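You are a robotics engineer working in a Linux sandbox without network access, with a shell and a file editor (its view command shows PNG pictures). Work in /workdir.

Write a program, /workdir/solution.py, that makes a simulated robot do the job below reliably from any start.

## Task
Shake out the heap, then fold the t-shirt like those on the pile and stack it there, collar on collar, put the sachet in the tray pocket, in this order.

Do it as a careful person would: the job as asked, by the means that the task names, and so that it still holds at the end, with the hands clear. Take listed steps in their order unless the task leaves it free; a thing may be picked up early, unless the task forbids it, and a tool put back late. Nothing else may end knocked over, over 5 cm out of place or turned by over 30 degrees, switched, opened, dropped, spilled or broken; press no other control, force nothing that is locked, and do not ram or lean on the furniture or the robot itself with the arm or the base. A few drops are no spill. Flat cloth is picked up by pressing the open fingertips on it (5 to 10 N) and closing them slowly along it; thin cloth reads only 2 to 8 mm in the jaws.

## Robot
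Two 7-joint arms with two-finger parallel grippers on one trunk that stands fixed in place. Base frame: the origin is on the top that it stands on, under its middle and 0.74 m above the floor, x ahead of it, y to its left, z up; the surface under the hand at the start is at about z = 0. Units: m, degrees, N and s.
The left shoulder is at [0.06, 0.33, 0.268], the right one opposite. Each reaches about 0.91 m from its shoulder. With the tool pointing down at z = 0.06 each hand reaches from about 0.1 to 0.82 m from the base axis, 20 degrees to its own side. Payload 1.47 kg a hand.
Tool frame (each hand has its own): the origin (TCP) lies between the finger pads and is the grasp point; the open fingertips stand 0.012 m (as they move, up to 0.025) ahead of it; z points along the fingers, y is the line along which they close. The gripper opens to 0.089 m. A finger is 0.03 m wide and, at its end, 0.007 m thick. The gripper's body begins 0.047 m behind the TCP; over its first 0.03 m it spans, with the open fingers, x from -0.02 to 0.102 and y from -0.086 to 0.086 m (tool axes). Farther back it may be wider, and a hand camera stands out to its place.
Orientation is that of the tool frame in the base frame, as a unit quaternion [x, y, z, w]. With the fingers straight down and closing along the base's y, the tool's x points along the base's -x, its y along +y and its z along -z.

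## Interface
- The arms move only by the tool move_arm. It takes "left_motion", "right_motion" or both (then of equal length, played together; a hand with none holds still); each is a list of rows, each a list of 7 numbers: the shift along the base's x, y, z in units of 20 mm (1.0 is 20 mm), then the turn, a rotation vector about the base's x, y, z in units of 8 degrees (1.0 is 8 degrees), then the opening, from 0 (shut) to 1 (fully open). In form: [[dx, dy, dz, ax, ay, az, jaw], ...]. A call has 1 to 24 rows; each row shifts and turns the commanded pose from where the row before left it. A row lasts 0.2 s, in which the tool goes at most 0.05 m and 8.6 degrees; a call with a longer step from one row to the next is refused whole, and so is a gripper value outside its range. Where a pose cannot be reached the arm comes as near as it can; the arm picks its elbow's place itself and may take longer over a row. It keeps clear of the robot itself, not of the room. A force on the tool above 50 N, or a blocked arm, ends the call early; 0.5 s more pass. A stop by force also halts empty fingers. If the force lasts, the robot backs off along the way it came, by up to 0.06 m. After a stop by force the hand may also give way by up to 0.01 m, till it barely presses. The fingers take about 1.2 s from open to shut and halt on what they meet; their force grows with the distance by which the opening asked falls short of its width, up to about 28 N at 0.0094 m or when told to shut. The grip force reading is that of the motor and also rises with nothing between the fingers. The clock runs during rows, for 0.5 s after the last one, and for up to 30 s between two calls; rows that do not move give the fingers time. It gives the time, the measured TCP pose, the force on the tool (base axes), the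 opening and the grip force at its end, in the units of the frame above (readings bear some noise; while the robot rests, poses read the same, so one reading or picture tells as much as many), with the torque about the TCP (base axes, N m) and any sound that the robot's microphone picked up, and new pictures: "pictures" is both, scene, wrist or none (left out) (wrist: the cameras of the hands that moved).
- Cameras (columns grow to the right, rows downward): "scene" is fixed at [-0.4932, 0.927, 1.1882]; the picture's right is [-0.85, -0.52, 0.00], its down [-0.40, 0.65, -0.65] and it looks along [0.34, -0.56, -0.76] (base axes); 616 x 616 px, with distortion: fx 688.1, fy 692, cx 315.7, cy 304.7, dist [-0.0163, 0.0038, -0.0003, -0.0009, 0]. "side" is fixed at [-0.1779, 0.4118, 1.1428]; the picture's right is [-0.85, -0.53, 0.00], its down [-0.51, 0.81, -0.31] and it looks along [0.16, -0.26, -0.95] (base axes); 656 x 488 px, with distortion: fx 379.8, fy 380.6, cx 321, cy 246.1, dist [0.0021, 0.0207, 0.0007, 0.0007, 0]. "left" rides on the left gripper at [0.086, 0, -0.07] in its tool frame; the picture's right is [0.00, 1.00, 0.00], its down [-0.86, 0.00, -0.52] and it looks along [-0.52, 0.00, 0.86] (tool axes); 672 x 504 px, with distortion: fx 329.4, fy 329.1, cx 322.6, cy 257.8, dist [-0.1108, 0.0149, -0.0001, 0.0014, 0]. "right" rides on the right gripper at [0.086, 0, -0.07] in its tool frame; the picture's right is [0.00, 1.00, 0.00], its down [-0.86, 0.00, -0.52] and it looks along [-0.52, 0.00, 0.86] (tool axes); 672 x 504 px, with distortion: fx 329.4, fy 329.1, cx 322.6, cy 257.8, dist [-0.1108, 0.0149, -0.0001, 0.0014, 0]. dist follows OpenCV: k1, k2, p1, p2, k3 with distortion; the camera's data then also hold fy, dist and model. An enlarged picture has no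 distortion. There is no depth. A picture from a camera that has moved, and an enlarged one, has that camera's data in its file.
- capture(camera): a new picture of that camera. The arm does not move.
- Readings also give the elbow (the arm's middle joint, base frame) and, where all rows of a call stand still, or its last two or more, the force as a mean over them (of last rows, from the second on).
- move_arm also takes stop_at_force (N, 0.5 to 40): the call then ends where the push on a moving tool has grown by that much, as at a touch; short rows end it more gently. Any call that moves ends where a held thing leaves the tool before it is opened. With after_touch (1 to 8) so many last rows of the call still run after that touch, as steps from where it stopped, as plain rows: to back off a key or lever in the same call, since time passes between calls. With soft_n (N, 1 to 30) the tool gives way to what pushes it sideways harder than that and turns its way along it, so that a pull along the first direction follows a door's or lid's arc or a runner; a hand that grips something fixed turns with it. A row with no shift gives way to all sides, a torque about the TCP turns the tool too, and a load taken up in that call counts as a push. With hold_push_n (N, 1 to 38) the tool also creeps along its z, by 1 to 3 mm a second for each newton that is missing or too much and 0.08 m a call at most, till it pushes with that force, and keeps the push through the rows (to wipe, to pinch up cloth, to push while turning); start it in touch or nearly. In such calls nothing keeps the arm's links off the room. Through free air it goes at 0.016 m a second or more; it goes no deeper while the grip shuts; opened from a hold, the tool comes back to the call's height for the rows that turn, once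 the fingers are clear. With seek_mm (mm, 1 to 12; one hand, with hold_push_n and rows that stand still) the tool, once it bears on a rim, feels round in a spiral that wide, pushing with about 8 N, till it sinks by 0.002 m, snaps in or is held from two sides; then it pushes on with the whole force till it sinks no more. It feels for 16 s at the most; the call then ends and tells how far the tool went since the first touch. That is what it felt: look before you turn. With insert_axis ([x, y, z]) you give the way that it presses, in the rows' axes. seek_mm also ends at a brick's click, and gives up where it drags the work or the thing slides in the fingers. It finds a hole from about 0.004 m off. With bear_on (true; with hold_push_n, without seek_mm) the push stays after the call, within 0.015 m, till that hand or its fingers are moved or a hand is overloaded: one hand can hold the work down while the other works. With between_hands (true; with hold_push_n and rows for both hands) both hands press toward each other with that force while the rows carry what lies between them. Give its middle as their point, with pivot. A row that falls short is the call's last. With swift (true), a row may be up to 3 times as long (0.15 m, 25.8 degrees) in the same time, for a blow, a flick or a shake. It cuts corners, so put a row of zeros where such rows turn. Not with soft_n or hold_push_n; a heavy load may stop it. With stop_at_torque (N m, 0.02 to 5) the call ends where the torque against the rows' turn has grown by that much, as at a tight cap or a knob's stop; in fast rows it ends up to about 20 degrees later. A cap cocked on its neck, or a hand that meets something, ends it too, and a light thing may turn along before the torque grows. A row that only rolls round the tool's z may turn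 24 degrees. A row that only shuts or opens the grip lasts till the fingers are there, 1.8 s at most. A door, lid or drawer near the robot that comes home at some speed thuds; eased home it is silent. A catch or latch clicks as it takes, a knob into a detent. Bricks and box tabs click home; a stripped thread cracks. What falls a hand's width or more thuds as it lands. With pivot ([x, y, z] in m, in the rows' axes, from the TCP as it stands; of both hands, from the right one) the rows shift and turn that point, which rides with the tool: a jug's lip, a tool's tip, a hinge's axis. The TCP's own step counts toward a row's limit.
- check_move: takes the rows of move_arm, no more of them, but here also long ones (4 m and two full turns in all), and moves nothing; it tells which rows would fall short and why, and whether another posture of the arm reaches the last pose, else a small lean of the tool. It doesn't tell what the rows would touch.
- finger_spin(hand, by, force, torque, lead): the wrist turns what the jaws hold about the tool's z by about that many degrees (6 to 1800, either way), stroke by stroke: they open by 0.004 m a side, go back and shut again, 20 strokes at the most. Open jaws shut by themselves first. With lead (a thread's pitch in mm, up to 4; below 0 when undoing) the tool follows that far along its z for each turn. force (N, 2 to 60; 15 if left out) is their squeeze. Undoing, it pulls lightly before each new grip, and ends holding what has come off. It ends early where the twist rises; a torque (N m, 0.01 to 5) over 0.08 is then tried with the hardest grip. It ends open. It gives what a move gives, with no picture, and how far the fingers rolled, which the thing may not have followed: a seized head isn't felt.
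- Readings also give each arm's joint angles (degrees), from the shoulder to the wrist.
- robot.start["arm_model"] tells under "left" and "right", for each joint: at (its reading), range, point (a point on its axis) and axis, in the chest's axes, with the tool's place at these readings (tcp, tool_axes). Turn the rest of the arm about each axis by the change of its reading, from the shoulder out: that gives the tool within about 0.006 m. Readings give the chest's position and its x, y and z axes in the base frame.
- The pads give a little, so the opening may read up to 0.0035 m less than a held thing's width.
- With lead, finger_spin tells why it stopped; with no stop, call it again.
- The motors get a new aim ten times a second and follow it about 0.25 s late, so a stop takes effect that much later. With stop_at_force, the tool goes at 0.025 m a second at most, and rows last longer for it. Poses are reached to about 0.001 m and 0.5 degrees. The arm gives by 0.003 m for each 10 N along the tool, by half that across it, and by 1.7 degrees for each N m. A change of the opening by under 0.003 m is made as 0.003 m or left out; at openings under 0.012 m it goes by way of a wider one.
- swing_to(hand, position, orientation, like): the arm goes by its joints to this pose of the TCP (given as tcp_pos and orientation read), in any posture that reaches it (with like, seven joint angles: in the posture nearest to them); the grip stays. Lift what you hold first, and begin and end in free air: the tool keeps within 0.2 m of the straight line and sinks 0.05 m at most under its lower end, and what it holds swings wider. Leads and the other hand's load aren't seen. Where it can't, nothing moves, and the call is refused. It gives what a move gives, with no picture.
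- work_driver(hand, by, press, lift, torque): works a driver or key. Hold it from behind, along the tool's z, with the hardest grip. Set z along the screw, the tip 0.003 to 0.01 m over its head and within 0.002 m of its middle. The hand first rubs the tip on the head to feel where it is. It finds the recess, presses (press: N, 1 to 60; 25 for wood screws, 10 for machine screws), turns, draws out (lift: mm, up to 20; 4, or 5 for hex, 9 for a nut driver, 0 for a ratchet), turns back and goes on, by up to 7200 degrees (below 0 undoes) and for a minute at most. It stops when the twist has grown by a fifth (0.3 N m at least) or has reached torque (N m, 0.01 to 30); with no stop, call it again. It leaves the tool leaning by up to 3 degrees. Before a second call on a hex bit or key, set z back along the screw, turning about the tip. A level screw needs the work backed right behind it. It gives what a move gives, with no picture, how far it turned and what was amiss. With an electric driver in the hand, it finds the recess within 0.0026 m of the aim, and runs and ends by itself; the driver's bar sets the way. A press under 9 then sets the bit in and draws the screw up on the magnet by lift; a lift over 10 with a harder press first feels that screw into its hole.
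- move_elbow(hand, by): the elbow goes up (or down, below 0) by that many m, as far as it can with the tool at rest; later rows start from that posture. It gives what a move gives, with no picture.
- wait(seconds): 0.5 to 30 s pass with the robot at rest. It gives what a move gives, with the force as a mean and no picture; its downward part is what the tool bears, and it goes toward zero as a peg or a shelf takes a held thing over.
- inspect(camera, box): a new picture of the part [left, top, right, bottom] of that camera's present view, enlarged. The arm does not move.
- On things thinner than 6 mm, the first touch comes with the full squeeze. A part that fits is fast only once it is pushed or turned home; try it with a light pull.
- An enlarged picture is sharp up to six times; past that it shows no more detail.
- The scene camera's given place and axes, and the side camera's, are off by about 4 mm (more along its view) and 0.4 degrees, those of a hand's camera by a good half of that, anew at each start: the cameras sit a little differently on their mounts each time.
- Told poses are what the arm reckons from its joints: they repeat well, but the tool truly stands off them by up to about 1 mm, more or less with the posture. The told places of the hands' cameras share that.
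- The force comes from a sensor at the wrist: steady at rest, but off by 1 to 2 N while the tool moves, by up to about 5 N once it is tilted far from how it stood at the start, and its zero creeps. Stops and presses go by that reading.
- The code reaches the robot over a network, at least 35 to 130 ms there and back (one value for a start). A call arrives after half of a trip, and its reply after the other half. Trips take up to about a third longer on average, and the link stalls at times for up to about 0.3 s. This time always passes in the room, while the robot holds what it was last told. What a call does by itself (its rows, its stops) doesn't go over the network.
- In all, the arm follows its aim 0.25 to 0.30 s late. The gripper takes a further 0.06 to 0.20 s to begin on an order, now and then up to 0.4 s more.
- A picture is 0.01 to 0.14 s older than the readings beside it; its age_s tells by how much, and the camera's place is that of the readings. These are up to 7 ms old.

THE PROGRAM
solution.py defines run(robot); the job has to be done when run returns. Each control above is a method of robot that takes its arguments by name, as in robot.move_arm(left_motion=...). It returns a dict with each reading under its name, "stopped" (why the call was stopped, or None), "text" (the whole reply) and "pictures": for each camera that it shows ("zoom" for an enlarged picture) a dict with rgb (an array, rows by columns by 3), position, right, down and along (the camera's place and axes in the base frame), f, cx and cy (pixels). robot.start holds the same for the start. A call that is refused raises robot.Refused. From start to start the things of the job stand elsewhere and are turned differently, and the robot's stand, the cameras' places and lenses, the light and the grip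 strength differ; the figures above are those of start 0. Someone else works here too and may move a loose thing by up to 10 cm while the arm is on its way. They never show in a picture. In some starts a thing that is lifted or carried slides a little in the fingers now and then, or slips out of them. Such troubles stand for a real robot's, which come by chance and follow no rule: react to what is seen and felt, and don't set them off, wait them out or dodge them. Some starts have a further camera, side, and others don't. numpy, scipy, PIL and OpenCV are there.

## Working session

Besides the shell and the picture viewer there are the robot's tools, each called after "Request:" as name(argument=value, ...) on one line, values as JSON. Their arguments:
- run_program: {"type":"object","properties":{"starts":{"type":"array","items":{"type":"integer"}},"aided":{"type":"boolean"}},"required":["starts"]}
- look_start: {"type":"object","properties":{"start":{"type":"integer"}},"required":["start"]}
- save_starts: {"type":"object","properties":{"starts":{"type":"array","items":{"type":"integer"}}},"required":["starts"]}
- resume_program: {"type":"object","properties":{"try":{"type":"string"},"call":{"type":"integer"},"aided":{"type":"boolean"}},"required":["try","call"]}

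Start 0 reads:
t: 0.0
left_tcp_pos: [0.3742, 0.1162, 0.3481]
left_orientation: [0.0, 1.0, 0.0, 0.001]
left_ft_force: [0.0, 0.0, 0.0]
left_moment: [0.0, 0.0, 0.0]
left_gripper_width: 0.0888
left_grip_force: 0.2
left_joint angles: [60.6, -20.8, -21.4, 116.4, -7.6, 83.0, -138.5]
left_elbow: [0.048, 0.3899, 0.559]
right_tcp_pos: [0.3437, -0.1876, 0.3392]
right_orientation: [0.0, 1.0, 0.0, 0.0]
right_ft_force: [0.0, 0.0, 0.0]
right_moment: [0.0, 0.0, 0.0]
right_gripper_width: 0.0888
right_grip_force: 0.2
right_joint angles: [60.5, -35.3, -24.1, 127.0, -13.7, 85.9, -138.5]
right_elbow: [0.0141, -0.454, 0.5349]
chest position: [0.0001, 0.0001, 0.2682]
chest axes: [[1.0, 0.0, 0.0], [0.0, 1.0, 0.0], [0.0, 0.0, 1.0]]
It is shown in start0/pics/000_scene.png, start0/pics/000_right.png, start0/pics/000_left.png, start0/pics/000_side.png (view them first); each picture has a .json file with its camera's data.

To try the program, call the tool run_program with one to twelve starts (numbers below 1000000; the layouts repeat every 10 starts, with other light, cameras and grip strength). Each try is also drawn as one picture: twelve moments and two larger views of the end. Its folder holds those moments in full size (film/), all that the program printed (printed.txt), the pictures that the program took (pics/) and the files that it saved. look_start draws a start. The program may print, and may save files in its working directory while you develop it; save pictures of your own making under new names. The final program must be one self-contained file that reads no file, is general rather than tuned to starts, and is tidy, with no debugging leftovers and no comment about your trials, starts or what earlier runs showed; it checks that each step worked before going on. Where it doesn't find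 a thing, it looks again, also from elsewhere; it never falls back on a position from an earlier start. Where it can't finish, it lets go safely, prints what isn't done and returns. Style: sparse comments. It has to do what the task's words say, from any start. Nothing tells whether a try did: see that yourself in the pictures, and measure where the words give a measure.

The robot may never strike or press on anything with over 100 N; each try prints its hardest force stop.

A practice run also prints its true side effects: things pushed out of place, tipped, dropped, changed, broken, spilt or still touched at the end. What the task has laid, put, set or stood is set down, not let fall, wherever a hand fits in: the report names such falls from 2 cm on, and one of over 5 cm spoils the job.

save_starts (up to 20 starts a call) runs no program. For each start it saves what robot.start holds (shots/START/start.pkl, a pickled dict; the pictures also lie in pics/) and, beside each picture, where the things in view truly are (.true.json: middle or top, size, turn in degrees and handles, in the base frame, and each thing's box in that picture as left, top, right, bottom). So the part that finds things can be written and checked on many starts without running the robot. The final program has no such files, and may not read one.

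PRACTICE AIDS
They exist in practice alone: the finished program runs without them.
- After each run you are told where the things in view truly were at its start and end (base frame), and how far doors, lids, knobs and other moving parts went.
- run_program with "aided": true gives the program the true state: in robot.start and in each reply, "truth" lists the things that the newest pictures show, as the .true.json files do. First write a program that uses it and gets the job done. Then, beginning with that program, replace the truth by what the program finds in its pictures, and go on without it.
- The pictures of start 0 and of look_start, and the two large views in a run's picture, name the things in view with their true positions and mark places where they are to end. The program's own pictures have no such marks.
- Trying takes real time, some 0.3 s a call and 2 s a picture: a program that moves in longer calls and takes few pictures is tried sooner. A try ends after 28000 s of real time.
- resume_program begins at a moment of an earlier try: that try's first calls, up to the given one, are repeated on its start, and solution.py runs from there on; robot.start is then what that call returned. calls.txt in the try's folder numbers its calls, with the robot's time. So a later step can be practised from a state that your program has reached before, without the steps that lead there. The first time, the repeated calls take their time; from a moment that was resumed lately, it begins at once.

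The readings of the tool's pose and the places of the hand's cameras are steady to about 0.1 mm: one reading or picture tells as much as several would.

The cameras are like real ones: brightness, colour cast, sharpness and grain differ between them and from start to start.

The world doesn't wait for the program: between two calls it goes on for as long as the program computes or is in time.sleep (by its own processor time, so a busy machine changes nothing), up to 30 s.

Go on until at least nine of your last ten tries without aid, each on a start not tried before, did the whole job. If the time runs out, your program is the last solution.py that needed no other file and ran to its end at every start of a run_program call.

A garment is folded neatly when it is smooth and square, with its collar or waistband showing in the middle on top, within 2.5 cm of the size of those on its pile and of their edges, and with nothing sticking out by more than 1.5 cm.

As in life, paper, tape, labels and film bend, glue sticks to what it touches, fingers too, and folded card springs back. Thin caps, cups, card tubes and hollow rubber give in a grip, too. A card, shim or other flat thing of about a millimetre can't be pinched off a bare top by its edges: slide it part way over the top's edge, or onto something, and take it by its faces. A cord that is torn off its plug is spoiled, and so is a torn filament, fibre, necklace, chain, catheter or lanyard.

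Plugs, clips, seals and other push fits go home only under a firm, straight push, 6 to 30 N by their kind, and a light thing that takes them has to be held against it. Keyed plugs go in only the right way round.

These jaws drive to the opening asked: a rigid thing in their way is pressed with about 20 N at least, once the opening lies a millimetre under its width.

```bash
cd /workdir; ls -laR . | head -50; cat start0/pics/*.json; nproc; free -g; python3 -c "import sys; print(sys.version)"; pip list 2>/dev/null
```

```text
.:
total 16
drwxr-xr-x  4 agent agent 4096 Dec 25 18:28 .
drwxr-xr-x 22 root  root  4096 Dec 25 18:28 ..
drwxr-xr-x  2 agent agent 4096 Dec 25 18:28 pics
drwxr-xr-x  3 agent agent 4096 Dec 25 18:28 start0

./pics:
total 8
drwxr-xr-x 2 agent agent 4096 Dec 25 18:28 .
drwxr-xr-x 4 agent agent 4096 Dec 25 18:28 ..

./start0:
total 12
drwxr-xr-x 3 agent agent 4096 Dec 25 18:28 .
drwxr-xr-x 4 agent agent 4096 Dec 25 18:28 ..
drwxr-xr-x 2 agent agent 4096 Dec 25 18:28 pics

./start0/pics:
total 1716
drwxr-xr-x 2 agent agent   4096 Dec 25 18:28 .
drwxr-xr-x 3 agent agent   4096 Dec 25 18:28 ..
-rw-r--r-- 1 agent agent    274 Jan  1  1970 000_left.json
-rw-r--r-- 1 agent agent 351685 Jan  1  1970 000_left.png
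-rw-r--r-- 1 agent agent    274 Jan  1  1970 000_right.json
-rw-r--r-- 1 agent agent 343829 Jan  1  1970 000_right.png
-rw-r--r-- 1 agent agent    278 Jan  1  1970 000_scene.json
-rw-r--r-- 1 agent agent 600105 Jan  1  1970 000_scene.png
-rw-r--r-- 1 agent agent    276 Jan  1  1970 000_side.json
-rw-r--r-- 1 agent agent 433907 Jan  1  1970 000_side.png
{"position": [0.2883, 0.1169, 0.4189], "right": [-0.0008, 1.0, -0.0006], "down": [0.8548, 0.0009, 0.519], "along": [0.519, -0.0001, -0.8548], "f": 329.4, "cx": 322.6, "cy": 257.8, "fy": 329.1, "dist": [-0.1108, 0.0149, -0.0001, 0.0014, 0], "model": "radial", "age_s": 0.047}{"position": [0.2583, -0.188, 0.4104], "right": [0.0006, 1.0, 0.0005], "down": [0.8559, -0.0009, 0.5173], "along": [0.5173, 0.0001, -0.8559], "f": 329.4, "cx": 322.6, "cy": 257.8, "fy": 329.1, "dist": [-0.1108, 0.0149, -0.0001, 0.0014, 0], "model": "radial", "age_s": 0.047}{"position": [-0.4932, 0.927, 1.1882], "right": [-0.8535, -0.521, 0.0], "down": [-0.3958, 0.6483, -0.6504], "along": [0.3389, -0.5552, -0.7596], "f": 688.1, "cx": 315.7, "cy": 304.7, "fy": 692.0, "dist": [-0.0163, 0.0038, -0.0003, -0.0009, 0], "model": "radial", "age_s": 0.026}{"position": [-0.1779, 0.4118, 1.1428], "right": [-0.8467, -0.532, 0.0], "down": [-0.5058, 0.8051, -0.3098], "along": [0.1648, -0.2623, -0.9508], "f": 379.8, "cx": 321.0, "cy": 246.1, "fy": 380.6, "dist": [0.0021, 0.0207, 0.0007, 0.0007, 0], "model": "radial", "age_s": 0.048}2
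               total        used        free      shared  buff/cache   available
Mem:               3           0           3           0           0           3
Swap:              0           0           0
3.13.15 (main, Aug  5 2026, 12:25:43) [GCC 15.3.0]
```

View /workdir/start0/pics/000_scene.png

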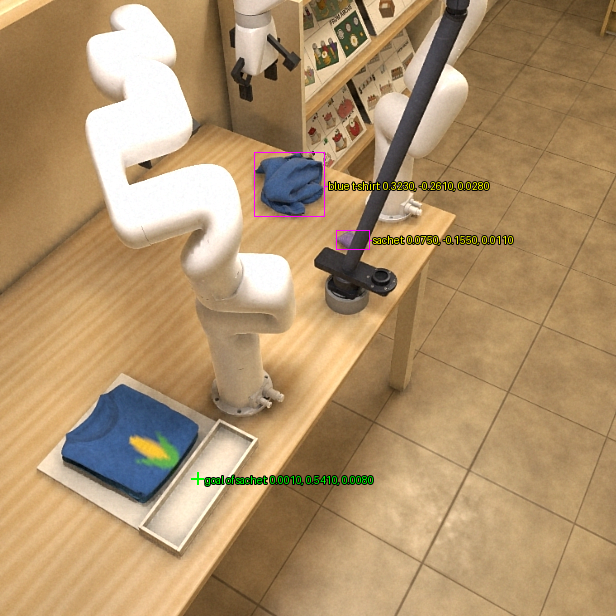

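View /workdir/start0/pics/000_side.png

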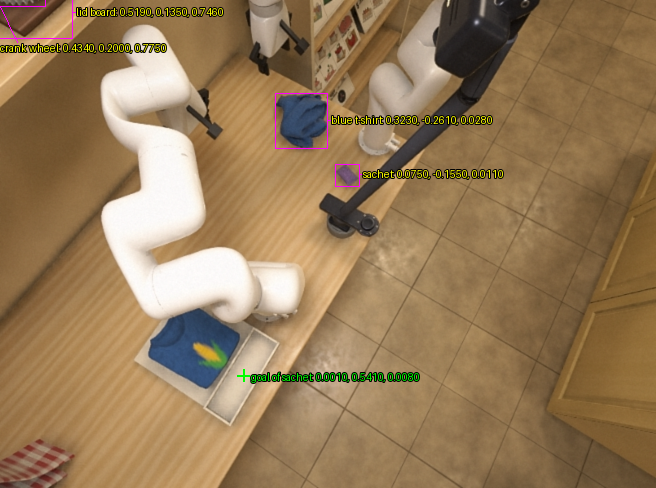

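View /workdir/start0/pics/000_left.png

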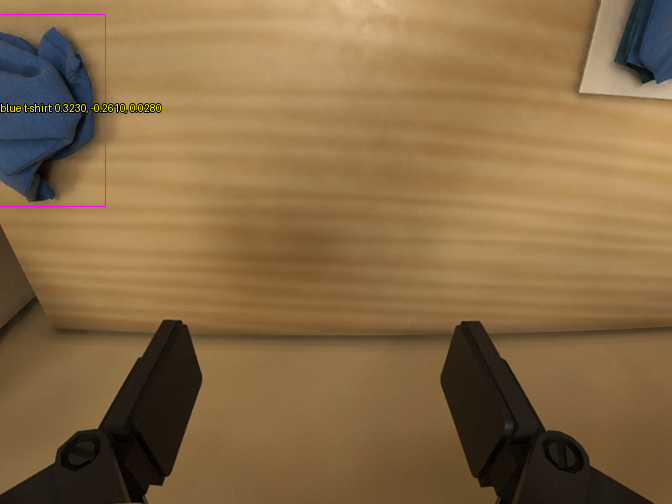

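View /workdir/start0/pics/000_right.png

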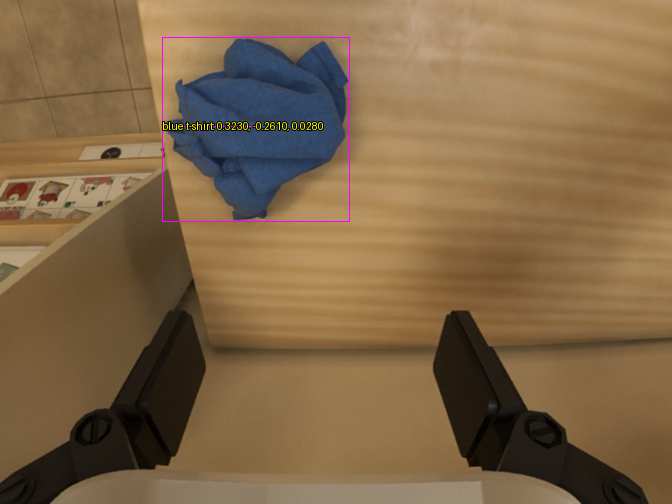

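Request:
save_starts(starts=[0,1,2,3,4,5,6,7,8,9,10,11,12,13,14,15,16,17,18,19])

```text
shots/0: start.pkl, pics/000_scene.true.json, pics/000_right.true.json, pics/000_left.true.json, pics/000_side.true.json
shots/1: start.pkl, pics/000_scene.true.json, pics/000_right.true.json, pics/000_left.true.json, pics/000_side.true.json
shots/2: start.pkl, pics/000_scene.true.json, pics/000_right.true.json, pics/000_left.true.json, pics/000_side.true.json
shots/3: start.pkl, pics/000_scene.true.json, pics/000_right.true.json, pics/000_left.true.json, pics/000_side.true.json
shots/4: start.pkl, pics/000_scene.true.json, pics/000_right.true.json, pics/000_left.true.json, pics/000_side.true.json
shots/5: start.pkl, pics/000_scene.true.json, pics/000_right.true.json, pics/000_left.true.json, pics/000_side.true.json
shots/6: start.pkl, pics/000_scene.true.json, pics/000_right.true.json, pics/000_left.true.json, pics/000_side.true.json
shots/7: start.pkl, pics/000_scene.true.json, pics/000_right.true.json, pics/000_left.true.json, pics/000_side.true.json
shots/8: start.pkl, pics/000_scene.true.json, pics/000_right.true.json, pics/000_left.true.json, pics/000_side.true.json
shots/9: start.pkl, pics/000_scene.true.json, pics/000_right.true.json, pics/000_left.true.json, pics/000_side.true.json
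shots/10: start.pkl, pics/000_scene.true.json, pics/000_right.true.json, pics/000_left.true.json, pics/000_side.true.json
shots/11: start.pkl, pics/000_scene.true.json, pics/000_right.true.json, pics/000_left.true.json, pics/000_side.true.json
shots/12: start.pkl, pics/000_scene.true.json, pics/000_right.true.json, pics/000_left.true.json, pics/000_side.true.json
shots/13: start.pkl, pics/000_scene.true.json, pics/000_right.true.json, pics/000_left.true.json, pics/000_side.true.json
shots/14: start.pkl, pics/000_scene.true.json, pics/000_right.true.json, pics/000_left.true.json, pics/000_side.true.json
shots/15: start.pkl, pics/000_scene.true.json, pics/000_right.true.json, pics/000_left.true.json, pics/000_side.true.json
shots/16: start.pkl, pics/000_scene.true.json, pics/000_right.true.json, pics/000_left.true.json, pics/000_side.true.json
shots/17: start.pkl, pics/000_scene.true.json, pics/000_right.true.json, pics/000_left.true.json, pics/000_side.true.json
shots/18: start.pkl, pics/000_scene.true.json, pics/000_right.true.json, pics/000_left.true.json, pics/000_side.true.json
shots/19: start.pkl, pics/000_scene.true.json, pics/000_right.true.json, pics/000_left.true.json, pics/000_side.true.json
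```

```bash
cd /workdir; ls shots/0 shots/0/pics; for i in 0 1; do for c in scene side left right; do echo $i $c; cat shots/$i/pics/000_$c.true.json; echo; done; done
python3 -c "
import pickle
d=pickle.load(open('shots/0/start.pkl','rb'))
for k,v in d.items():
    if k=='pictures':
        for c,p in v.items(): print(c,{kk:(vv if kk!='rgb' else vv.shape) for kk,vv in p.items()})
    else: print(k,v)
"; python3 -c "
import numpy, scipy, cv2, PIL; print(numpy.__version__, scipy.__version__, cv2.__version__, PIL.__version__)"; ls $(python3 -c "import site; print(site.getsitepackages()[0])"); which gcc g++ cc
```

```text
shots/0:
pics
start.pkl

shots/0/pics:
000_left.json
000_left.png
000_left.true.json
000_right.json
000_right.png
000_right.true.json
000_scene.json
000_scene.png
000_scene.true.json
000_side.json
000_side.png
000_side.true.json
0 scene
{"time_s": 0.0, "things": [{"name": "blue t-shirt", "centre": [0.323, -0.261, 0.028], "corners": [[0.231, -0.184, 0.013], [0.309, -0.372, 0.011], [0.44, -0.308, 0.007], [0.326, -0.161, 0.038]], "top_z": 0.073, "own_corners": [[0.26, -0.244, 0.002], [0.29, -0.331, 0.002], [0.32, -0.358, 0.001], [0.278, -0.179, 0.001]], "lies_open": 0.2, "neck": [0.423, -0.28, 0.002], "box": [254, 152, 324, 216]}, {"name": "sachet", "centre": [0.075, -0.155, 0.011], "size": [0.048, 0.07, 0.022], "yaw": -110.0, "tilt": 0, "foot_top_z": [0.0, 0.022], "box": [336, 230, 369, 249]}, {"name": "tray pocket", "top": [0.001, 0.541, 0.008], "size": [0.234, 0.074], "yaw": 92.0}, {"name": "lid board", "centre": [0.519, 0.135, 0.746], "size": [0.26, 0.28, 0.012], "yaw": -90.0, "tilt": 0, "foot_top_z": [0.74, 0.752]}, {"name": "crank wheel", "centre": [0.434, 0.2, 0.775], "size": [0.084, 0.084, 0.046], "yaw": -90.0, "tilt": 0, "foot_top_z": [0.752, 0.798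]}]}
0 side
{"time_s": 0.0, "things": [{"name": "blue t-shirt", "centre": [0.323, -0.261, 0.028], "corners": [[0.231, -0.184, 0.013], [0.309, -0.372, 0.011], [0.44, -0.308, 0.007], [0.326, -0.161, 0.038]], "top_z": 0.073, "own_corners": [[0.26, -0.244, 0.002], [0.29, -0.331, 0.002], [0.32, -0.358, 0.001], [0.278, -0.179, 0.001]], "lies_open": 0.2, "neck": [0.423, -0.28, 0.002], "box": [275, 93, 327, 148]}, {"name": "sachet", "centre": [0.075, -0.155, 0.011], "size": [0.048, 0.07, 0.022], "yaw": -110.0, "tilt": 0, "foot_top_z": [0.0, 0.022], "box": [335, 164, 359, 186]}, {"name": "tray pocket", "top": [0.001, 0.541, 0.008], "size": [0.234, 0.074], "yaw": 92.0}, {"name": "lid board", "centre": [0.519, 0.135, 0.746], "size": [0.26, 0.28, 0.012], "yaw": -90.0, "tilt": 0, "foot_top_z": [0.74, 0.752], "box": [-20, -9, 72, 38]}, {"name": "crank wheel", "centre": [0.434, 0.2, 0.775], "size": [0.084, 0.084, 0.046], "yaw": -90.0, "tilt": 0, "foot_top_z": [0.752, 0.798], "box": [-10, -8, 45, 6]}]}
0 left
{"time_s": 0.0, "things": [{"name": "blue t-shirt", "centre": [0.323, -0.261, 0.028], "corners": [[0.231, -0.184, 0.013], [0.309, -0.372, 0.011], [0.44, -0.308, 0.007], [0.326, -0.161, 0.038]], "top_z": 0.073, "own_corners": [[0.26, -0.244, 0.002], [0.29, -0.331, 0.002], [0.32, -0.358, 0.001], [0.278, -0.179, 0.001]], "lies_open": 0.2, "neck": [0.423, -0.28, 0.002], "box": [-43, 14, 105, 206]}, {"name": "sachet", "centre": [0.075, -0.155, 0.011], "size": [0.048, 0.07, 0.022], "yaw": -110.0, "tilt": 0, "foot_top_z": [0.0, 0.022]}, {"name": "tray pocket", "top": [0.001, 0.541, 0.008], "size": [0.234, 0.074], "yaw": 92.0}, {"name": "lid board", "centre": [0.519, 0.135, 0.746], "size": [0.26, 0.28, 0.012], "yaw": -90.0, "tilt": 0, "foot_top_z": [0.74, 0.752]}, {"name": "crank wheel", "centre":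 [0.434, 0.2, 0.775], "size": [0.084, 0.084, 0.046], "yaw": -90.0, "tilt": 0, "foot_top_z": [0.752, 0.798]}]}
0 right
{"time_s": 0.0, "things": [{"name": "blue t-shirt", "centre": [0.323, -0.261, 0.028], "corners": [[0.231, -0.184, 0.013], [0.309, -0.372, 0.011], [0.44, -0.308, 0.007], [0.326, -0.161, 0.038]], "top_z": 0.073, "own_corners": [[0.26, -0.244, 0.002], [0.29, -0.331, 0.002], [0.32, -0.358, 0.001], [0.278, -0.179, 0.001]], "lies_open": 0.2, "neck": [0.423, -0.28, 0.002], "box": [162, 37, 349, 221]}, {"name": "sachet", "centre": [0.075, -0.155, 0.011], "size": [0.048, 0.07, 0.022], "yaw": -110.0, "tilt": 0, "foot_top_z": [0.0, 0.022]}, {"name": "tray pocket", "top": [0.001, 0.541, 0.008], "size": [0.234, 0.074], "yaw": 92.0}, {"name": "lid board", "centre": [0.519, 0.135, 0.746], "size": [0.26, 0.28, 0.012], "yaw": -90.0, "tilt": 0, "foot_top_z": [0.74, 0.752]}, {"name": "crank wheel", "centre": [0.434, 0.2, 0.775], "size": [0.084, 0.084, 0.046], "yaw": -90.0, "tilt": 0, "foot_top_z": [0.752, 0.798]}]}
1 scene
{"time_s": 0.0, "things": [{"name": "blue t-shirt", "centre": [0.325, -0.181, 0.028], "corners": [[0.22, -0.123, 0.013], [0.331, -0.293, 0.011], [0.449, -0.205, 0.007], [0.309, -0.082, 0.038]], "top_z": 0.073, "own_corners": [[0.259, -0.176, 0.002], [0.305, -0.256, 0.002], [0.34, -0.276, 0.001], [0.265, -0.109, 0.001]], "lies_open": 0.21, "neck": [0.426, -0.181, 0.002], "box": [312, 207, 392, 271]}, {"name": "sachet", "centre": [0.081, -0.141, 0.011], "size": [0.048, 0.07, 0.022], "yaw": -115.0, "tilt": 0, "foot_top_z": [0.0, 0.022], "box": [404, 285, 431, 305]}, {"name": "tray pocket", "top": [-0.014, 0.533, 0.008], "size": [0.234, 0.074], "yaw": 95.0}]}
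1 side
{"time_s": 0.0, "things": [{"name": "blue t-shirt", "centre": [0.325, -0.181, 0.028], "corners": [[0.22, -0.123, 0.013], [0.331, -0.293, 0.011], [0.449, -0.205, 0.007], [0.309, -0.082, 0.038]], "top_z": 0.073, "own_corners": [[0.259, -0.176, 0.002], [0.305, -0.256, 0.002], [0.34, -0.276, 0.001], [0.265, -0.109, 0.001]], "lies_open": 0.21, "neck": [0.426, -0.181, 0.002], "box": [342, 111, 400, 178]}, {"name": "sachet", "centre": [0.081, -0.141, 0.011], "size": [0.048, 0.07, 0.022], "yaw": -115.0, "tilt": 0, "foot_top_z": [0.0, 0.022], "box": [386, 201, 402, 222]}, {"name": "tray pocket", "top": [-0.014, 0.533, 0.008], "size": [0.234, 0.074], "yaw": 95.0}]}
1 left
{"time_s": 0.0, "things": [{"name": "blue t-shirt", "centre": [0.325, -0.181, 0.028], "corners": [[0.22, -0.123, 0.013], [0.331, -0.293, 0.011], [0.449, -0.205, 0.007], [0.309, -0.082, 0.038]], "top_z": 0.073, "own_corners": [[0.259, -0.176, 0.002], [0.305, -0.256, 0.002], [0.34, -0.276, 0.001], [0.265, -0.109, 0.001]], "lies_open": 0.21, "neck": [0.426, -0.181, 0.002], "box": [-43, 0, 139, 221]}, {"name": "sachet", "centre": [0.081, -0.141, 0.011], "size": [0.048, 0.07, 0.022], "yaw": -115.0, "tilt": 0, "foot_top_z": [0.0, 0.022]}, {"name": "tray pocket", "top": [-0.014, 0.533, 0.008], "size": [0.234, 0.074], "yaw": 95.0}]}
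1 right
{"time_s": 0.0, "things": [{"name": "blue t-shirt", "centre": [0.325, -0.181, 0.028], "corners": [[0.22, -0.123, 0.013], [0.331, -0.293, 0.011], [0.449, -0.205, 0.007], [0.309, -0.082, 0.038]], "top_z": 0.073, "own_corners": [[0.259, -0.176, 0.002], [0.305, -0.256, 0.002], [0.34, -0.276, 0.001], [0.265, -0.109, 0.001]], "lies_open": 0.21, "neck": [0.426, -0.181, 0.002], "box": [260, -35, 472, 186]}, {"name": "sachet", "centre": [0.081, -0.141, 0.011], "size": [0.048, 0.07, 0.022], "yaw": -115.0, "tilt": 0, "foot_top_z": [0.0, 0.022]}, {"name": "tray pocket", "top": [-0.014, 0.533, 0.008], "size": [0.234, 0.074], "yaw": 95.0}]}
stopped None
text t: 0.0
left_tcp_pos: [0.3742, 0.1162, 0.3481]
left_orientation: [0.0, 1.0, 0.0, 0.001]
left_ft_force: [0.0, 0.0, 0.0]
left_moment: [0.0, 0.0, 0.0]
left_gripper_width: 0.0888
left_grip_force: 0.2
left_joint angles: [60.6, -20.8, -21.4, 116.4, -7.6, 83.0, -138.5]
left_elbow: [0.048, 0.3899, 0.559]
right_tcp_pos: [0.3437, -0.1876, 0.3392]
right_orientation: [0.0, 1.0, 0.0, 0.0]
right_ft_force: [0.0, 0.0, 0.0]
right_moment: [0.0, 0.0, 0.0]
right_gripper_width: 0.0888
right_grip_force: 0.2
right_joint angles: [60.5, -35.3, -24.1, 127.0, -13.7, 85.9, -138.5]
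right_elbow: [0.0141, -0.454, 0.5349]
chest position: [0.0001, 0.0001, 0.2682]
chest axes: [[1.0, 0.0, 0.0], [0.0, 1.0, 0.0], [0.0, 0.0, 1.0]]
t 0.0
left_tcp_pos [0.3742, 0.1162, 0.3481]
left_orientation [0.0, 1.0, 0.0, 0.001]
left_ft_force [0.0, 0.0, 0.0]
left_moment [0.0, 0.0, 0.0]
left_gripper_width 0.0888
left_grip_force 0.2
left_joint angles [60.6, -20.8, -21.4, 116.4, -7.6, 83.0, -138.5]
left_elbow [0.048, 0.3899, 0.559]
right_tcp_pos [0.3437, -0.1876, 0.3392]
right_orientation [0.0, 1.0, 0.0, 0.0]
right_ft_force [0.0, 0.0, 0.0]
right_moment [0.0, 0.0, 0.0]
right_gripper_width 0.0888
right_grip_force 0.2
right_joint angles [60.5, -35.3, -24.1, 127.0, -13.7, 85.9, -138.5]
right_elbow [0.0141, -0.454, 0.5349]
chest position [0.0001, 0.0001, 0.2682]
chest axes [[1.0, 0.0, 0.0], [0.0, 1.0, 0.0], [0.0, 0.0, 1.0]]
scene {'position': array([-0.4932,  0.927 ,  1.1882]), 'right': array([-0.8535, -0.521 ,  0.    ]), 'down': array([-0.3958,  0.6483, -0.6504]), 'along': array([ 0.3389, -0.5552, -0.7596]), 'f': 688.1, 'cx': 315.7, 'cy': 304.7, 'fy': 692.0, 'dist': array([-0.0163,  0.0038, -0.0003, -0.0009,  0.    ]), 'model': 'radial', 'age_s': 0.026, 'rgb': (616, 616, 3)}
right {'position': array([ 0.2583, -0.188 ,  0.4104]), 'right': array([6.e-04, 1.e+00, 5.e-04]), 'down': array([ 0.8559, -0.0009,  0.5173]), 'along': array([ 5.173e-01,  1.000e-04, -8.559e-01]), 'f': 329.4, 'cx': 322.6, 'cy': 257.8, 'fy': 329.1, 'dist': array([-1.108e-01,  1.490e-02, -1.000e-04,  1.400e-03,  0.000e+00]), 'model': 'radial', 'age_s': 0.047, 'rgb': (504, 672, 3)}
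left {'position': array([0.2883, 0.1169, 0.4189]), 'right': array([-8.e-04,  1.e+00, -6.e-04]), 'down': array([0.8548, 0.0009, 0.519 ]), 'along': array([ 5.190e-01, -1.000e-04, -8.548e-01]), 'f': 329.4, 'cx': 322.6, 'cy': 257.8, 'fy': 329.1, 'dist': array([-1.108e-01,  1.490e-02, -1.000e-04,  1.400e-03,  0.000e+00]), 'model': 'radial', 'age_s': 0.047, 'rgb': (504, 672, 3)}
side {'position': array([-0.1779,  0.4118,  1.1428]), 'right': array([-0.8467, -0.532 ,  0.    ]), 'down': array([-0.5058,  0.8051, -0.3098]), 'along': array([ 0.1648, -0.2623, -0.9508]), 'f': 379.8, 'cx': 321.0, 'cy': 246.1, 'fy': 380.6, 'dist': array([0.0021, 0.0207, 0.0007, 0.0007, 0.    ]), 'model': 'radial', 'age_s': 0.048, 'rgb': (488, 656, 3)}
arm_model {'left': {'at': [60.64, -20.79, -21.39, 116.36, -7.56, 83.03, -138.53], 'range': [[-175.0, 175.0], [-116.0, 118.0], [-175.0, 175.0], [-3.0, 181.0], [-175.0, 175.0], [-95.0, 178.0], [-175.0, 175.0]], 'point': [[0.06, 0.33, 0.0], [0.06, 0.33, 0.0], [0.009, 0.4206, 0.274], [0.0481, 0.3902, 0.2913], [0.3166, 0.1667, 0.3269], [0.3166, 0.1667, 0.3269], [0.3739, 0.1164, 0.23]], 'axis': [[0.0, 0.0, -1.0], [0.8715, 0.4904, 0.0], [0.174, -0.3093, -0.9349], [0.6444, 0.7537, -0.1294], [-0.7445, 0.6569, 0.119], [0.6617, 0.7497, 0.0012], [-0.0025, 0.0006, 1.0]], 'slides': [False, False, False, False, False, False, False], 'tcp': [0.3742, 0.1163, 0.0802], 'tool_axes': [[-1.0, -0.0007, -0.0025], [-0.0007, 1.0, -0.0007], [0.0025, -0.0006, -1.0]]}, 'right': {'at': [60.47, -35.34, -24.08, 127.03, -13.68, 85.95, -138.54], 'range': [[-175.0, 175.0], [-116.0, 118.0], [-175.0, 175.0], [-3.0, 181.0], [-175.0, 175.0], [-95.0, 178.0], [-175.0, 175.0]], 'point': [[0.06, -0.33, 0.0], [0.06, -0.33, 0.0], [-0.0235, -0.4775, 0.239], [0.0144, -0.454, 0.2668], [0.2867, -0.2382,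 0.318], [0.2867, -0.2382, 0.318], [0.3437, -0.1879, 0.2211]], 'axis': [[0.0, 0.0, 1.0], [-0.8701, 0.4929, 0.0], [-0.2851, -0.5033, 0.8157], [-0.6304, 0.7395, 0.236], [0.7481, 0.6599, -0.0697], [-0.6615, 0.7499, 0.0], [0.0007, 0.0006, -1.0]], 'slides': [False, False, False, False, False, False, False], 'tcp': [0.3438, -0.1878, 0.0713], 'tool_axes': [[-1.0, 0.0007, -0.0007], [0.0007, 1.0, 0.0006], [0.0007, 0.0006, -1.0]]}}
2.3.5 1.16.1 4.12.0 12.3.0
OpenGL
PIL
__pycache__
absl
absl_py-2.2.2.dist-info
etils
etils-1.12.0.dist-info
fsspec
fsspec-2024.12.0.dist-info
glfw
glfw-2.10.0.dist-info
importlib_resources
importlib_resources-6.4.4.dist-info
mujoco
mujoco-3.10.0.dist-info
mujoco.libs
numpy
numpy-2.3.5.dist-info
numpy.libs
pillow-12.3.0.dist-info
pillow.libs
pyopengl-3.1.10.dist-info
scipy
scipy-1.16.1.dist-info
scipy.libs
typing_extensions-4.15.0.dist-info
typing_extensions.py
zipp
zipp-3.21.0.dist-infowhich: no gcc in (/usr/local/sbin:/usr/local/bin:/usr/sbin:/usr/bin:/sbin:/bin)
which: no g++ in (/usr/local/sbin:/usr/local/bin:/usr/sbin:/usr/bin:/sbin:/bin)
which: no cc in (/usr/local/sbin:/usr/local/bin:/usr/sbin:/usr/bin:/sbin:/bin)
```

```bash
cd /workdir; mkdir -p dev view; cat > dev/mont.py <<'E'
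import sys, cv2, numpy as np
def mont(ims, cols, w=None, labels=None):
    h0=max(i.shape[0] for i in ims); w0=max(i.shape[1] for i in ims)
    s=1 if w is None else w/w0
    H,W=int(h0*s),int(w0*s)
    rows=(len(ims)+cols-1)//cols
    out=np.zeros((rows*H,cols*W,3),np.uint8)
    for k,i in enumerate(ims):
        if i.ndim==2: i=np.dstack([i]*3)
        j=cv2.resize(i,(min(W,int(i.shape[1]*s)),min(H,int(i.shape[0]*s))),interpolation=cv2.INTER_AREA)
        if labels: cv2.putText(j,str(labels[k]),(5,18),0,0.6,(0,0,0),3);cv2.putText(j,str(labels[k]),(5,18),0,0.6,(0,255,255),1)
        out[k//cols*H:k//cols*H+j.shape[0],k%cols*W:k%cols*W+j.shape[1]]=j
    return out
if __name__=='__main__':
    o,cols,w=sys.argv[1],int(sys.argv[2]),int(sys.argv[3]); fs=sys.argv[4:]
    cv2.imwrite(o,mont([cv2.imread(f) for f in fs],cols,w,['/'.join(f.split('/')[-3:]).replace('pics/','').replace('.png','')[-30:] for f in fs]))
E
python3 dev/mont.py view/a.jpg 4 500 shots/{0,1,2,3,4,5,6,7,8,9,10,11}/pics/000_scene.png
```

```text
(no output)
```

View /workdir/view/a.jpg

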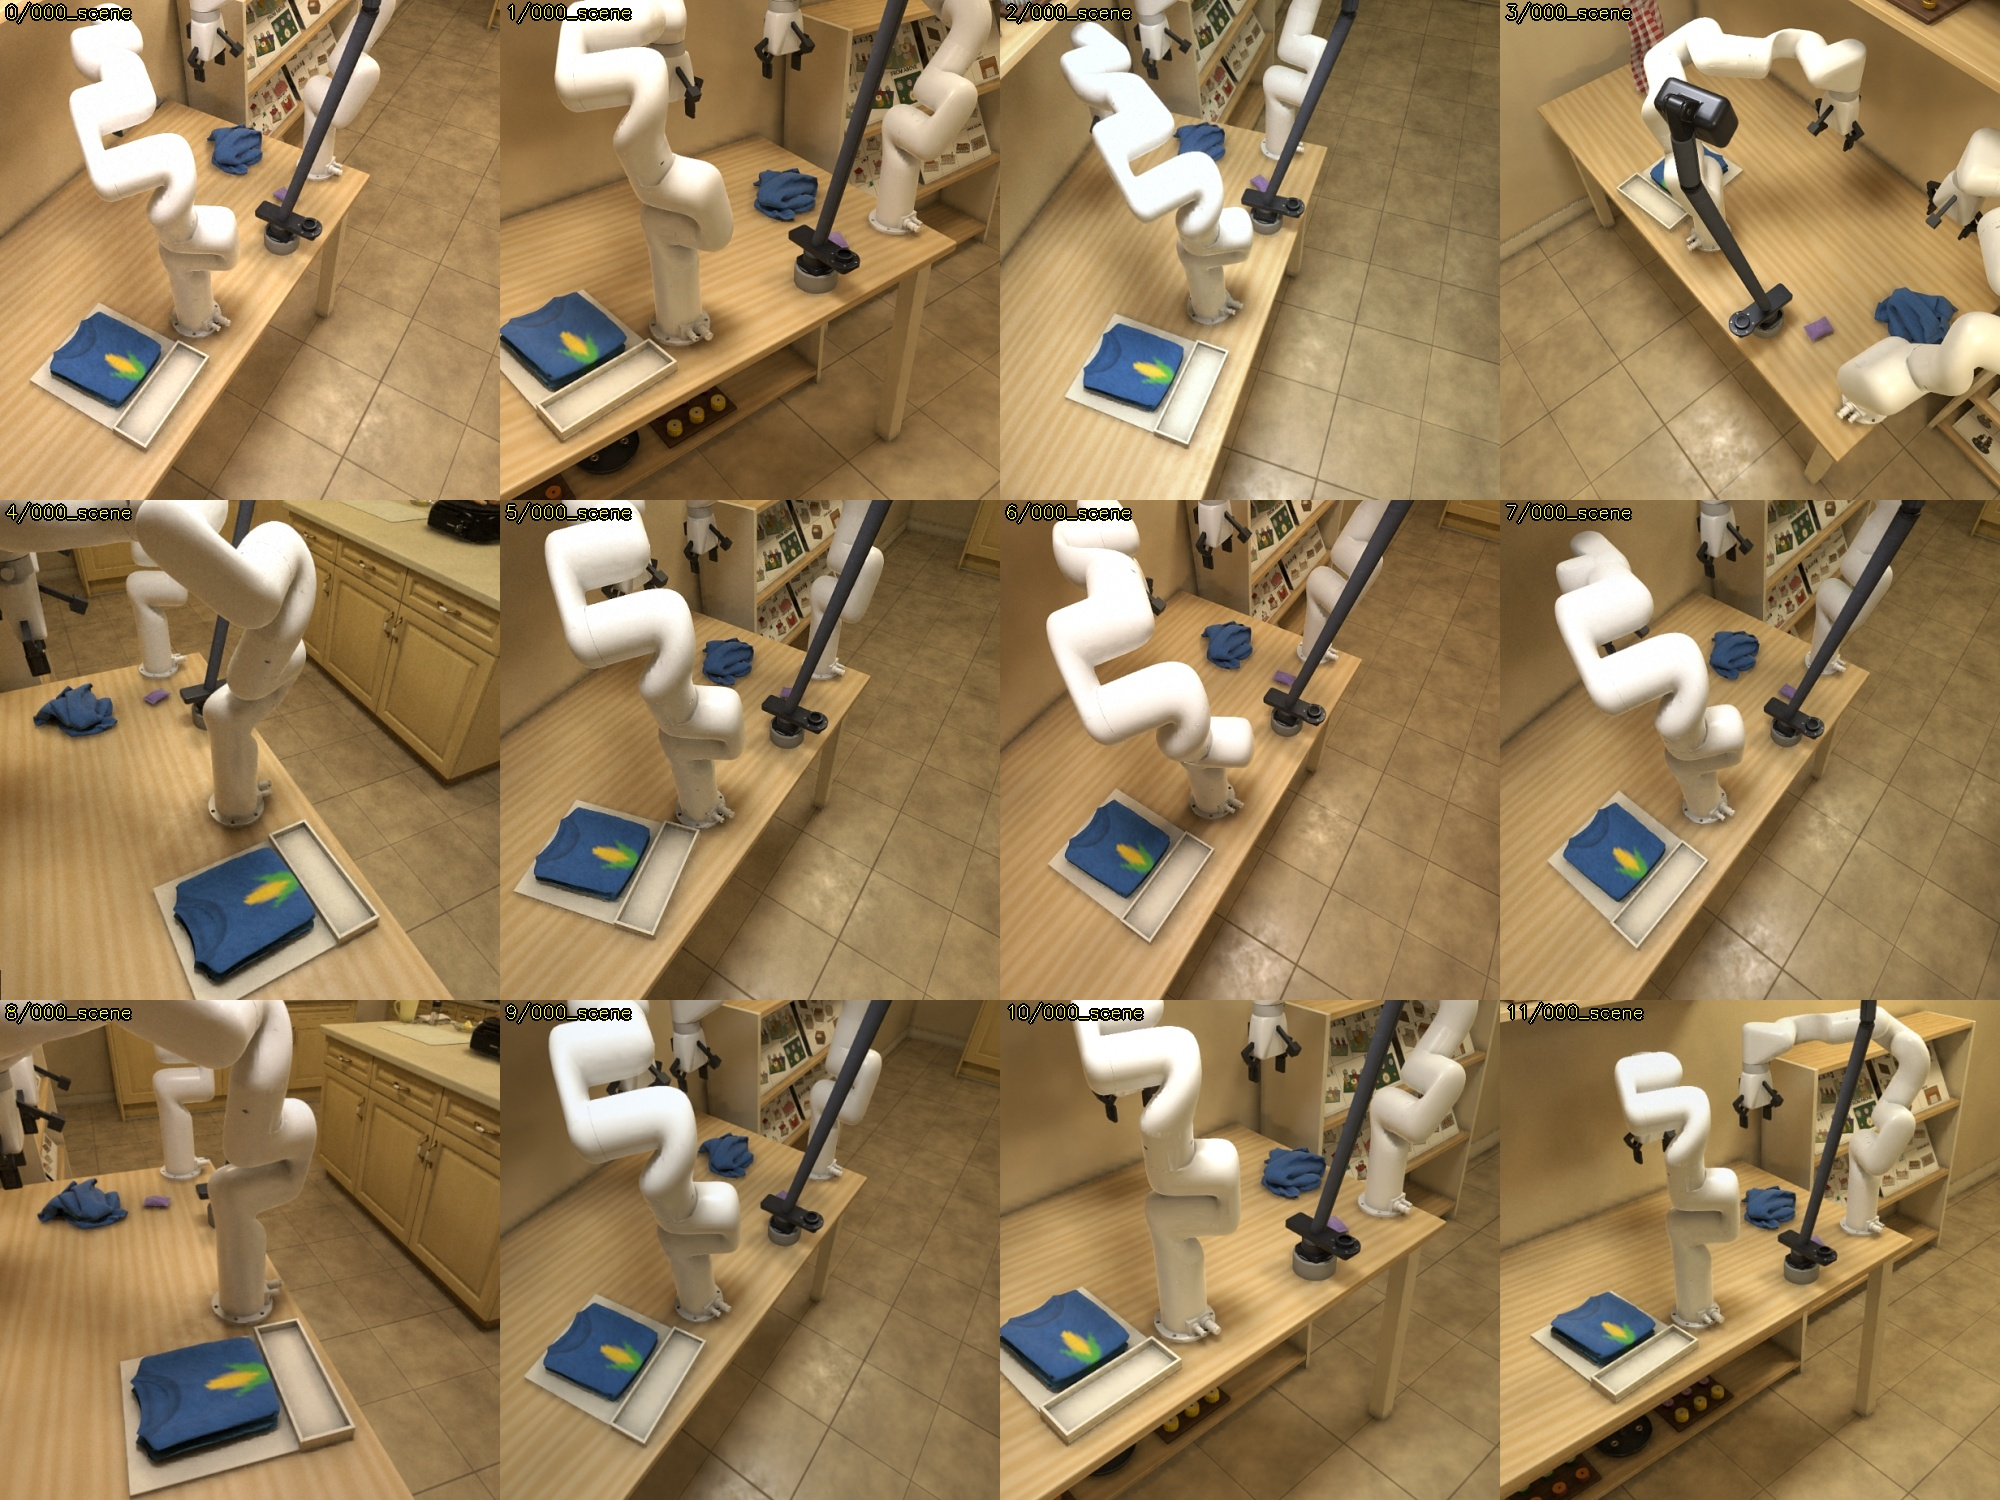

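```bash
cd /workdir; python3 - <<'E'
import json,pickle,numpy as np
for i in range(20):
    d=pickle.load(open(f'shots/{i}/start.pkl','rb'))
    t=json.load(open(f'shots/{i}/pics/000_right.true.json'))['things']
    T={x['name']:x for x in t}
    s=T['blue t-shirt']; c=np.array(s['centre']); n=np.array(s['neck'])
    print(i,list(d['pictures']),[k for k in T][3:],s['centre'],round(np.degrees(np.arctan2(*(n-c)[[1,0]]))),s['top_z'],T['sachet']['centre'],T['sachet']['yaw'],T['sachet']['size'],T['tray pocket']['top'],T['tray pocket']['yaw'],d['left_tcp_pos'],d['right_tcp_pos'])
    print('    ',d['pictures']['scene']['position'], d['pictures'].get('side',{}).get('position'), d['pictures']['left']['f'],d['pictures']['left']['rgb'].shape, d['chest position'])
E
python3 dev/mont.py view/a.jpg 4 500 shots/{0,1,2,3,4,5,6,7,8,9,10,11}/pics/000_right.png;python3 dev/mont.py view/b.jpg 4 500 shots/{0,1,2,3,4,5,6,7,8,9,10,11}/pics/000_side.png
```

```text
0 ['scene', 'right', 'left', 'side'] ['lid board', 'crank wheel'] [0.323, -0.261, 0.028] -11 0.073 [0.075, -0.155, 0.011] -110.0 [0.048, 0.07, 0.022] [0.001, 0.541, 0.008] 92.0 [0.3742, 0.1162, 0.3481] [0.3437, -0.1876, 0.3392]
     [-0.4932  0.927   1.1882] [-0.1779  0.4118  1.1428] 329.4 (504, 672, 3) [0.0001, 0.0001, 0.2682]
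1 ['scene', 'right', 'left', 'side'] [] [0.325, -0.181, 0.028] 0 0.073 [0.081, -0.141, 0.011] -115.0 [0.048, 0.07, 0.022] [-0.014, 0.533, 0.008] 95.0 [0.3703, 0.1264, 0.3068] [0.4021, -0.2291, 0.3344]
     [-0.8603  0.8669  0.9197] [-0.117   0.2207  1.1823] 329.4 (504, 672, 3) [0.0, 0.0001, 0.2681]
2 ['scene', 'right', 'left', 'side'] ['lid board', 'crank wheel'] [0.322, -0.241, 0.028] -22 0.073 [0.063, -0.142, 0.011] -123.0 [0.048, 0.07, 0.022] [0.008, 0.574, 0.008] 88.0 [0.3743, 0.1153, 0.3627] [0.4082, -0.2185, 0.3283]
     [-0.2924  0.9684  1.2561] [-0.1823  0.262   1.162 ] 329.4 (504, 672, 3) [0.0002, -0.0003, 0.2678]
3 ['scene', 'right', 'left', 'side'] [] [0.326, -0.269, 0.028] -14 0.073 [0.097, -0.112, 0.011] -103.0 [0.048, 0.07, 0.022] [-0.013, 0.545, 0.008] 100.0 [0.4169, 0.1999, 0.2951] [0.4255, -0.1808, 0.2942]
     [-0.3959 -0.4375  1.2856] [0.1461 0.4286 1.5231] 329.4 (504, 672, 3) [0.0001, -0.0001, 0.268]
4 ['scene', 'right', 'left', 'side'] ['crank wheel', 'lid board'] [0.336, -0.162, 0.028] -10 0.073 [0.11, -0.163, 0.011] -64.0 [0.048, 0.07, 0.022] [-0.014, 0.571, 0.008] 93.0 [0.3661, 0.138, 0.3531] [0.3539, -0.1676, 0.3651]
     [0.3115 0.9653 0.7512] [-0.0023  0.6922  1.4238] 329.4 (504, 672, 3) [-0.0001, 0.0001, 0.268]
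5 ['scene', 'right', 'left', 'side'] ['lid board', 'crank wheel'] [0.339, -0.179, 0.028] -15 0.073 [0.072, -0.156, 0.011] -75.0 [0.048, 0.07, 0.022] [0.022, 0.523, 0.008] 106.0 [0.3743, 0.1138, 0.3633] [0.4939, -0.2978, 0.265]
     [-0.3781  0.748   0.9023] [0.0154 0.3777 1.5692] 329.4 (504, 672, 3) [-0.0001, 0.0, 0.268]
6 ['scene', 'right', 'left', 'side'] ['crank wheel', 'lid board'] [0.345, -0.198, 0.028] -9 0.073 [0.092, -0.159, 0.011] -86.0 [0.048, 0.07, 0.022] [0.019, 0.575, 0.008] 88.0 [0.3575, 0.1596, 0.3557] [0.3444, -0.1865, 0.3527]
     [-0.2818  0.6729  0.9836] [0.1589 0.4679 1.4921] 329.4 (504, 672, 3) [-0.0001, -0.0, 0.2681]
7 ['scene', 'right', 'left', 'side'] [] [0.342, -0.175, 0.028] -18 0.073 [0.076, -0.141, 0.011] -95.0 [0.048, 0.07, 0.022] [-0.006, 0.576, 0.008] 88.0 [0.4327, 0.1636, 0.2755] [0.3549, -0.1653, 0.3539]
     [-0.3153  0.6081  0.9969] [0.0584 0.4575 1.505 ] 329.4 (504, 672, 3) [0.0, -0.0003, 0.2681]
8 ['scene', 'right', 'left', 'side'] [] [0.353, -0.16, 0.028] 3 0.073 [0.163, -0.142, 0.011] -110.0 [0.048, 0.07, 0.022] [0.025, 0.549, 0.008] 88.0 [0.4394, 0.1448, 0.2758] [0.4304, -0.1696, 0.2595]
     [0.2749 1.0356 0.6561] [-0.1209  0.4289  1.1025] 329.4 (504, 672, 3) [0.0001, 0.0001, 0.268]
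9 ['scene', 'right', 'left', 'side'] ['lid board', 'crank wheel', 'churn lid'] [0.36, -0.195, 0.028] 7 0.073 [0.069, -0.125, 0.011] -103.0 [0.048, 0.07, 0.022] [-0.011, 0.545, 0.008] 99.0 [0.3754, 0.112, 0.3598] [0.4373, -0.1511, 0.2877]
     [-0.3749  0.7088  0.8806] [-0.1402  0.4903  1.4637] 329.4 (504, 672, 3) [-0.0001, 0.0, 0.268]
10 ['scene', 'right', 'left', 'side'] [] [0.323, -0.261, 0.028] -11 0.073 [0.075, -0.155, 0.011] -110.0 [0.048, 0.07, 0.022] [0.001, 0.541, 0.008] 92.0 [0.4311, 0.1677, 0.2989] [0.3988, -0.2351, 0.2917]
     [-0.7737  0.9248  0.9137] [-0.2146  0.3943  1.1137] 329.4 (504, 672, 3) [-0.0001, -0.0001, 0.2681]
11 ['scene', 'right', 'left', 'side'] [] [0.324, -0.181, 0.028] 0 0.073 [0.081, -0.141, 0.011] -115.0 [0.048, 0.07, 0.022] [-0.014, 0.533, 0.008] 95.0 [0.4283, 0.1747, 0.2805] [0.3582, -0.1582, 0.3151]
     [-1.05    1.1425  1.058 ] [-0.0941  0.5227  1.0792] 329.4 (504, 672, 3) [0.0001, -0.0, 0.268]
12 ['scene', 'right', 'left', 'side'] ['crank wheel', 'lid board'] [0.322, -0.241, 0.028] -22 0.073 [0.063, -0.142, 0.011] -123.0 [0.048, 0.07, 0.022] [0.008, 0.574, 0.008] 88.0 [0.3496, 0.176, 0.3508] [0.3476, -0.1801, 0.366]
     [-0.7226 -1.591   1.2927] [-0.3054  0.323   1.1228] 329.4 (504, 672, 3) [0.0001, -0.0001, 0.268]
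13 ['scene', 'right', 'left', 'side'] ['crank wheel', 'lid board'] [0.326, -0.269, 0.028] -14 0.073 [0.097, -0.112, 0.011] -103.0 [0.048, 0.07, 0.022] [-0.013, 0.545, 0.008] 100.0 [0.3609, 0.1502, 0.3421] [0.4076, -0.2194, 0.2666]
     [-0.4997  0.653   0.8822] [0.0313 0.3249 1.5419] 329.4 (504, 672, 3) [0.0001, -0.0001, 0.268]
14 ['scene', 'right', 'left', 'side'] [] [0.336, -0.162, 0.028] -10 0.073 [0.11, -0.163, 0.011] -64.0 [0.048, 0.07, 0.022] [-0.015, 0.571, 0.008] 93.0 [0.4205, 0.194, 0.2635] [0.4069, -0.2203, 0.3288]
     [-0.2918 -0.3815  0.9168] [-0.2338  0.3963  1.132 ] 329.4 (504, 672, 3) [0.0001, -0.0, 0.2681]
15 ['scene', 'right', 'left', 'side'] [] [0.339, -0.179, 0.028] -15 0.073 [0.072, -0.156, 0.011] -75.0 [0.048, 0.07, 0.022] [0.022, 0.523, 0.008] 106.0 [0.3687, 0.1314, 0.3153] [0.3337, -0.2051, 0.3674]
     [-0.4458  0.8633  1.2012] [-0.1272  0.3017  1.1293] 329.4 (504, 672, 3) [-0.0001, 0.0, 0.2679]
16 ['scene', 'right', 'left', 'side'] [] [0.345, -0.198, 0.028] -9 0.073 [0.092, -0.159, 0.011] -86.0 [0.048, 0.07, 0.022] [0.019, 0.575, 0.008] 88.0 [0.4601, 0.2224, 0.2773] [0.3708, -0.1254, 0.3495]
     [-0.3899  0.9219  1.1972] [-0.2205  0.3492  1.1008] 329.4 (504, 672, 3) [0.0, -0.0, 0.2681]
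17 ['scene', 'right', 'left', 'side'] ['crank wheel', 'lid board'] [0.342, -0.175, 0.028] -18 0.073 [0.076, -0.141, 0.011] -95.0 [0.048, 0.07, 0.022] [-0.006, 0.576, 0.008] 88.0 [0.3677, 0.1354, 0.3314] [0.3697, -0.1296, 0.3008]
     [0.299  0.9265 0.8142] [-0.1402  0.2961  1.1468] 329.4 (504, 672, 3) [0.0001, -0.0, 0.2681]
18 ['scene', 'right', 'left', 'side'] [] [0.353, -0.16, 0.028] 3 0.073 [0.163, -0.142, 0.011] -110.0 [0.048, 0.07, 0.022] [0.025, 0.549, 0.008] 88.0 [0.3759, 0.1092, 0.3262] [0.3616, -0.1502, 0.35]
     [-0.4782  0.7527  0.7863] [-0.3152  0.4293  1.4432] 329.4 (504, 672, 3) [0.0, -0.0001, 0.2681]
19 ['scene', 'right', 'left', 'side'] ['crank wheel', 'lid board'] [0.36, -0.195, 0.028] 7 0.073 [0.069, -0.125, 0.011] -103.0 [0.048, 0.07, 0.022] [-0.011, 0.545, 0.008] 99.0 [0.3576, 0.1605, 0.3518] [0.4177, -0.1988, 0.2947]
     [0.3262 0.9747 0.7433] [-0.0706  0.2916  1.5121] 329.4 (504, 672, 3) [-0.0001, -0.0001, 0.268]
```

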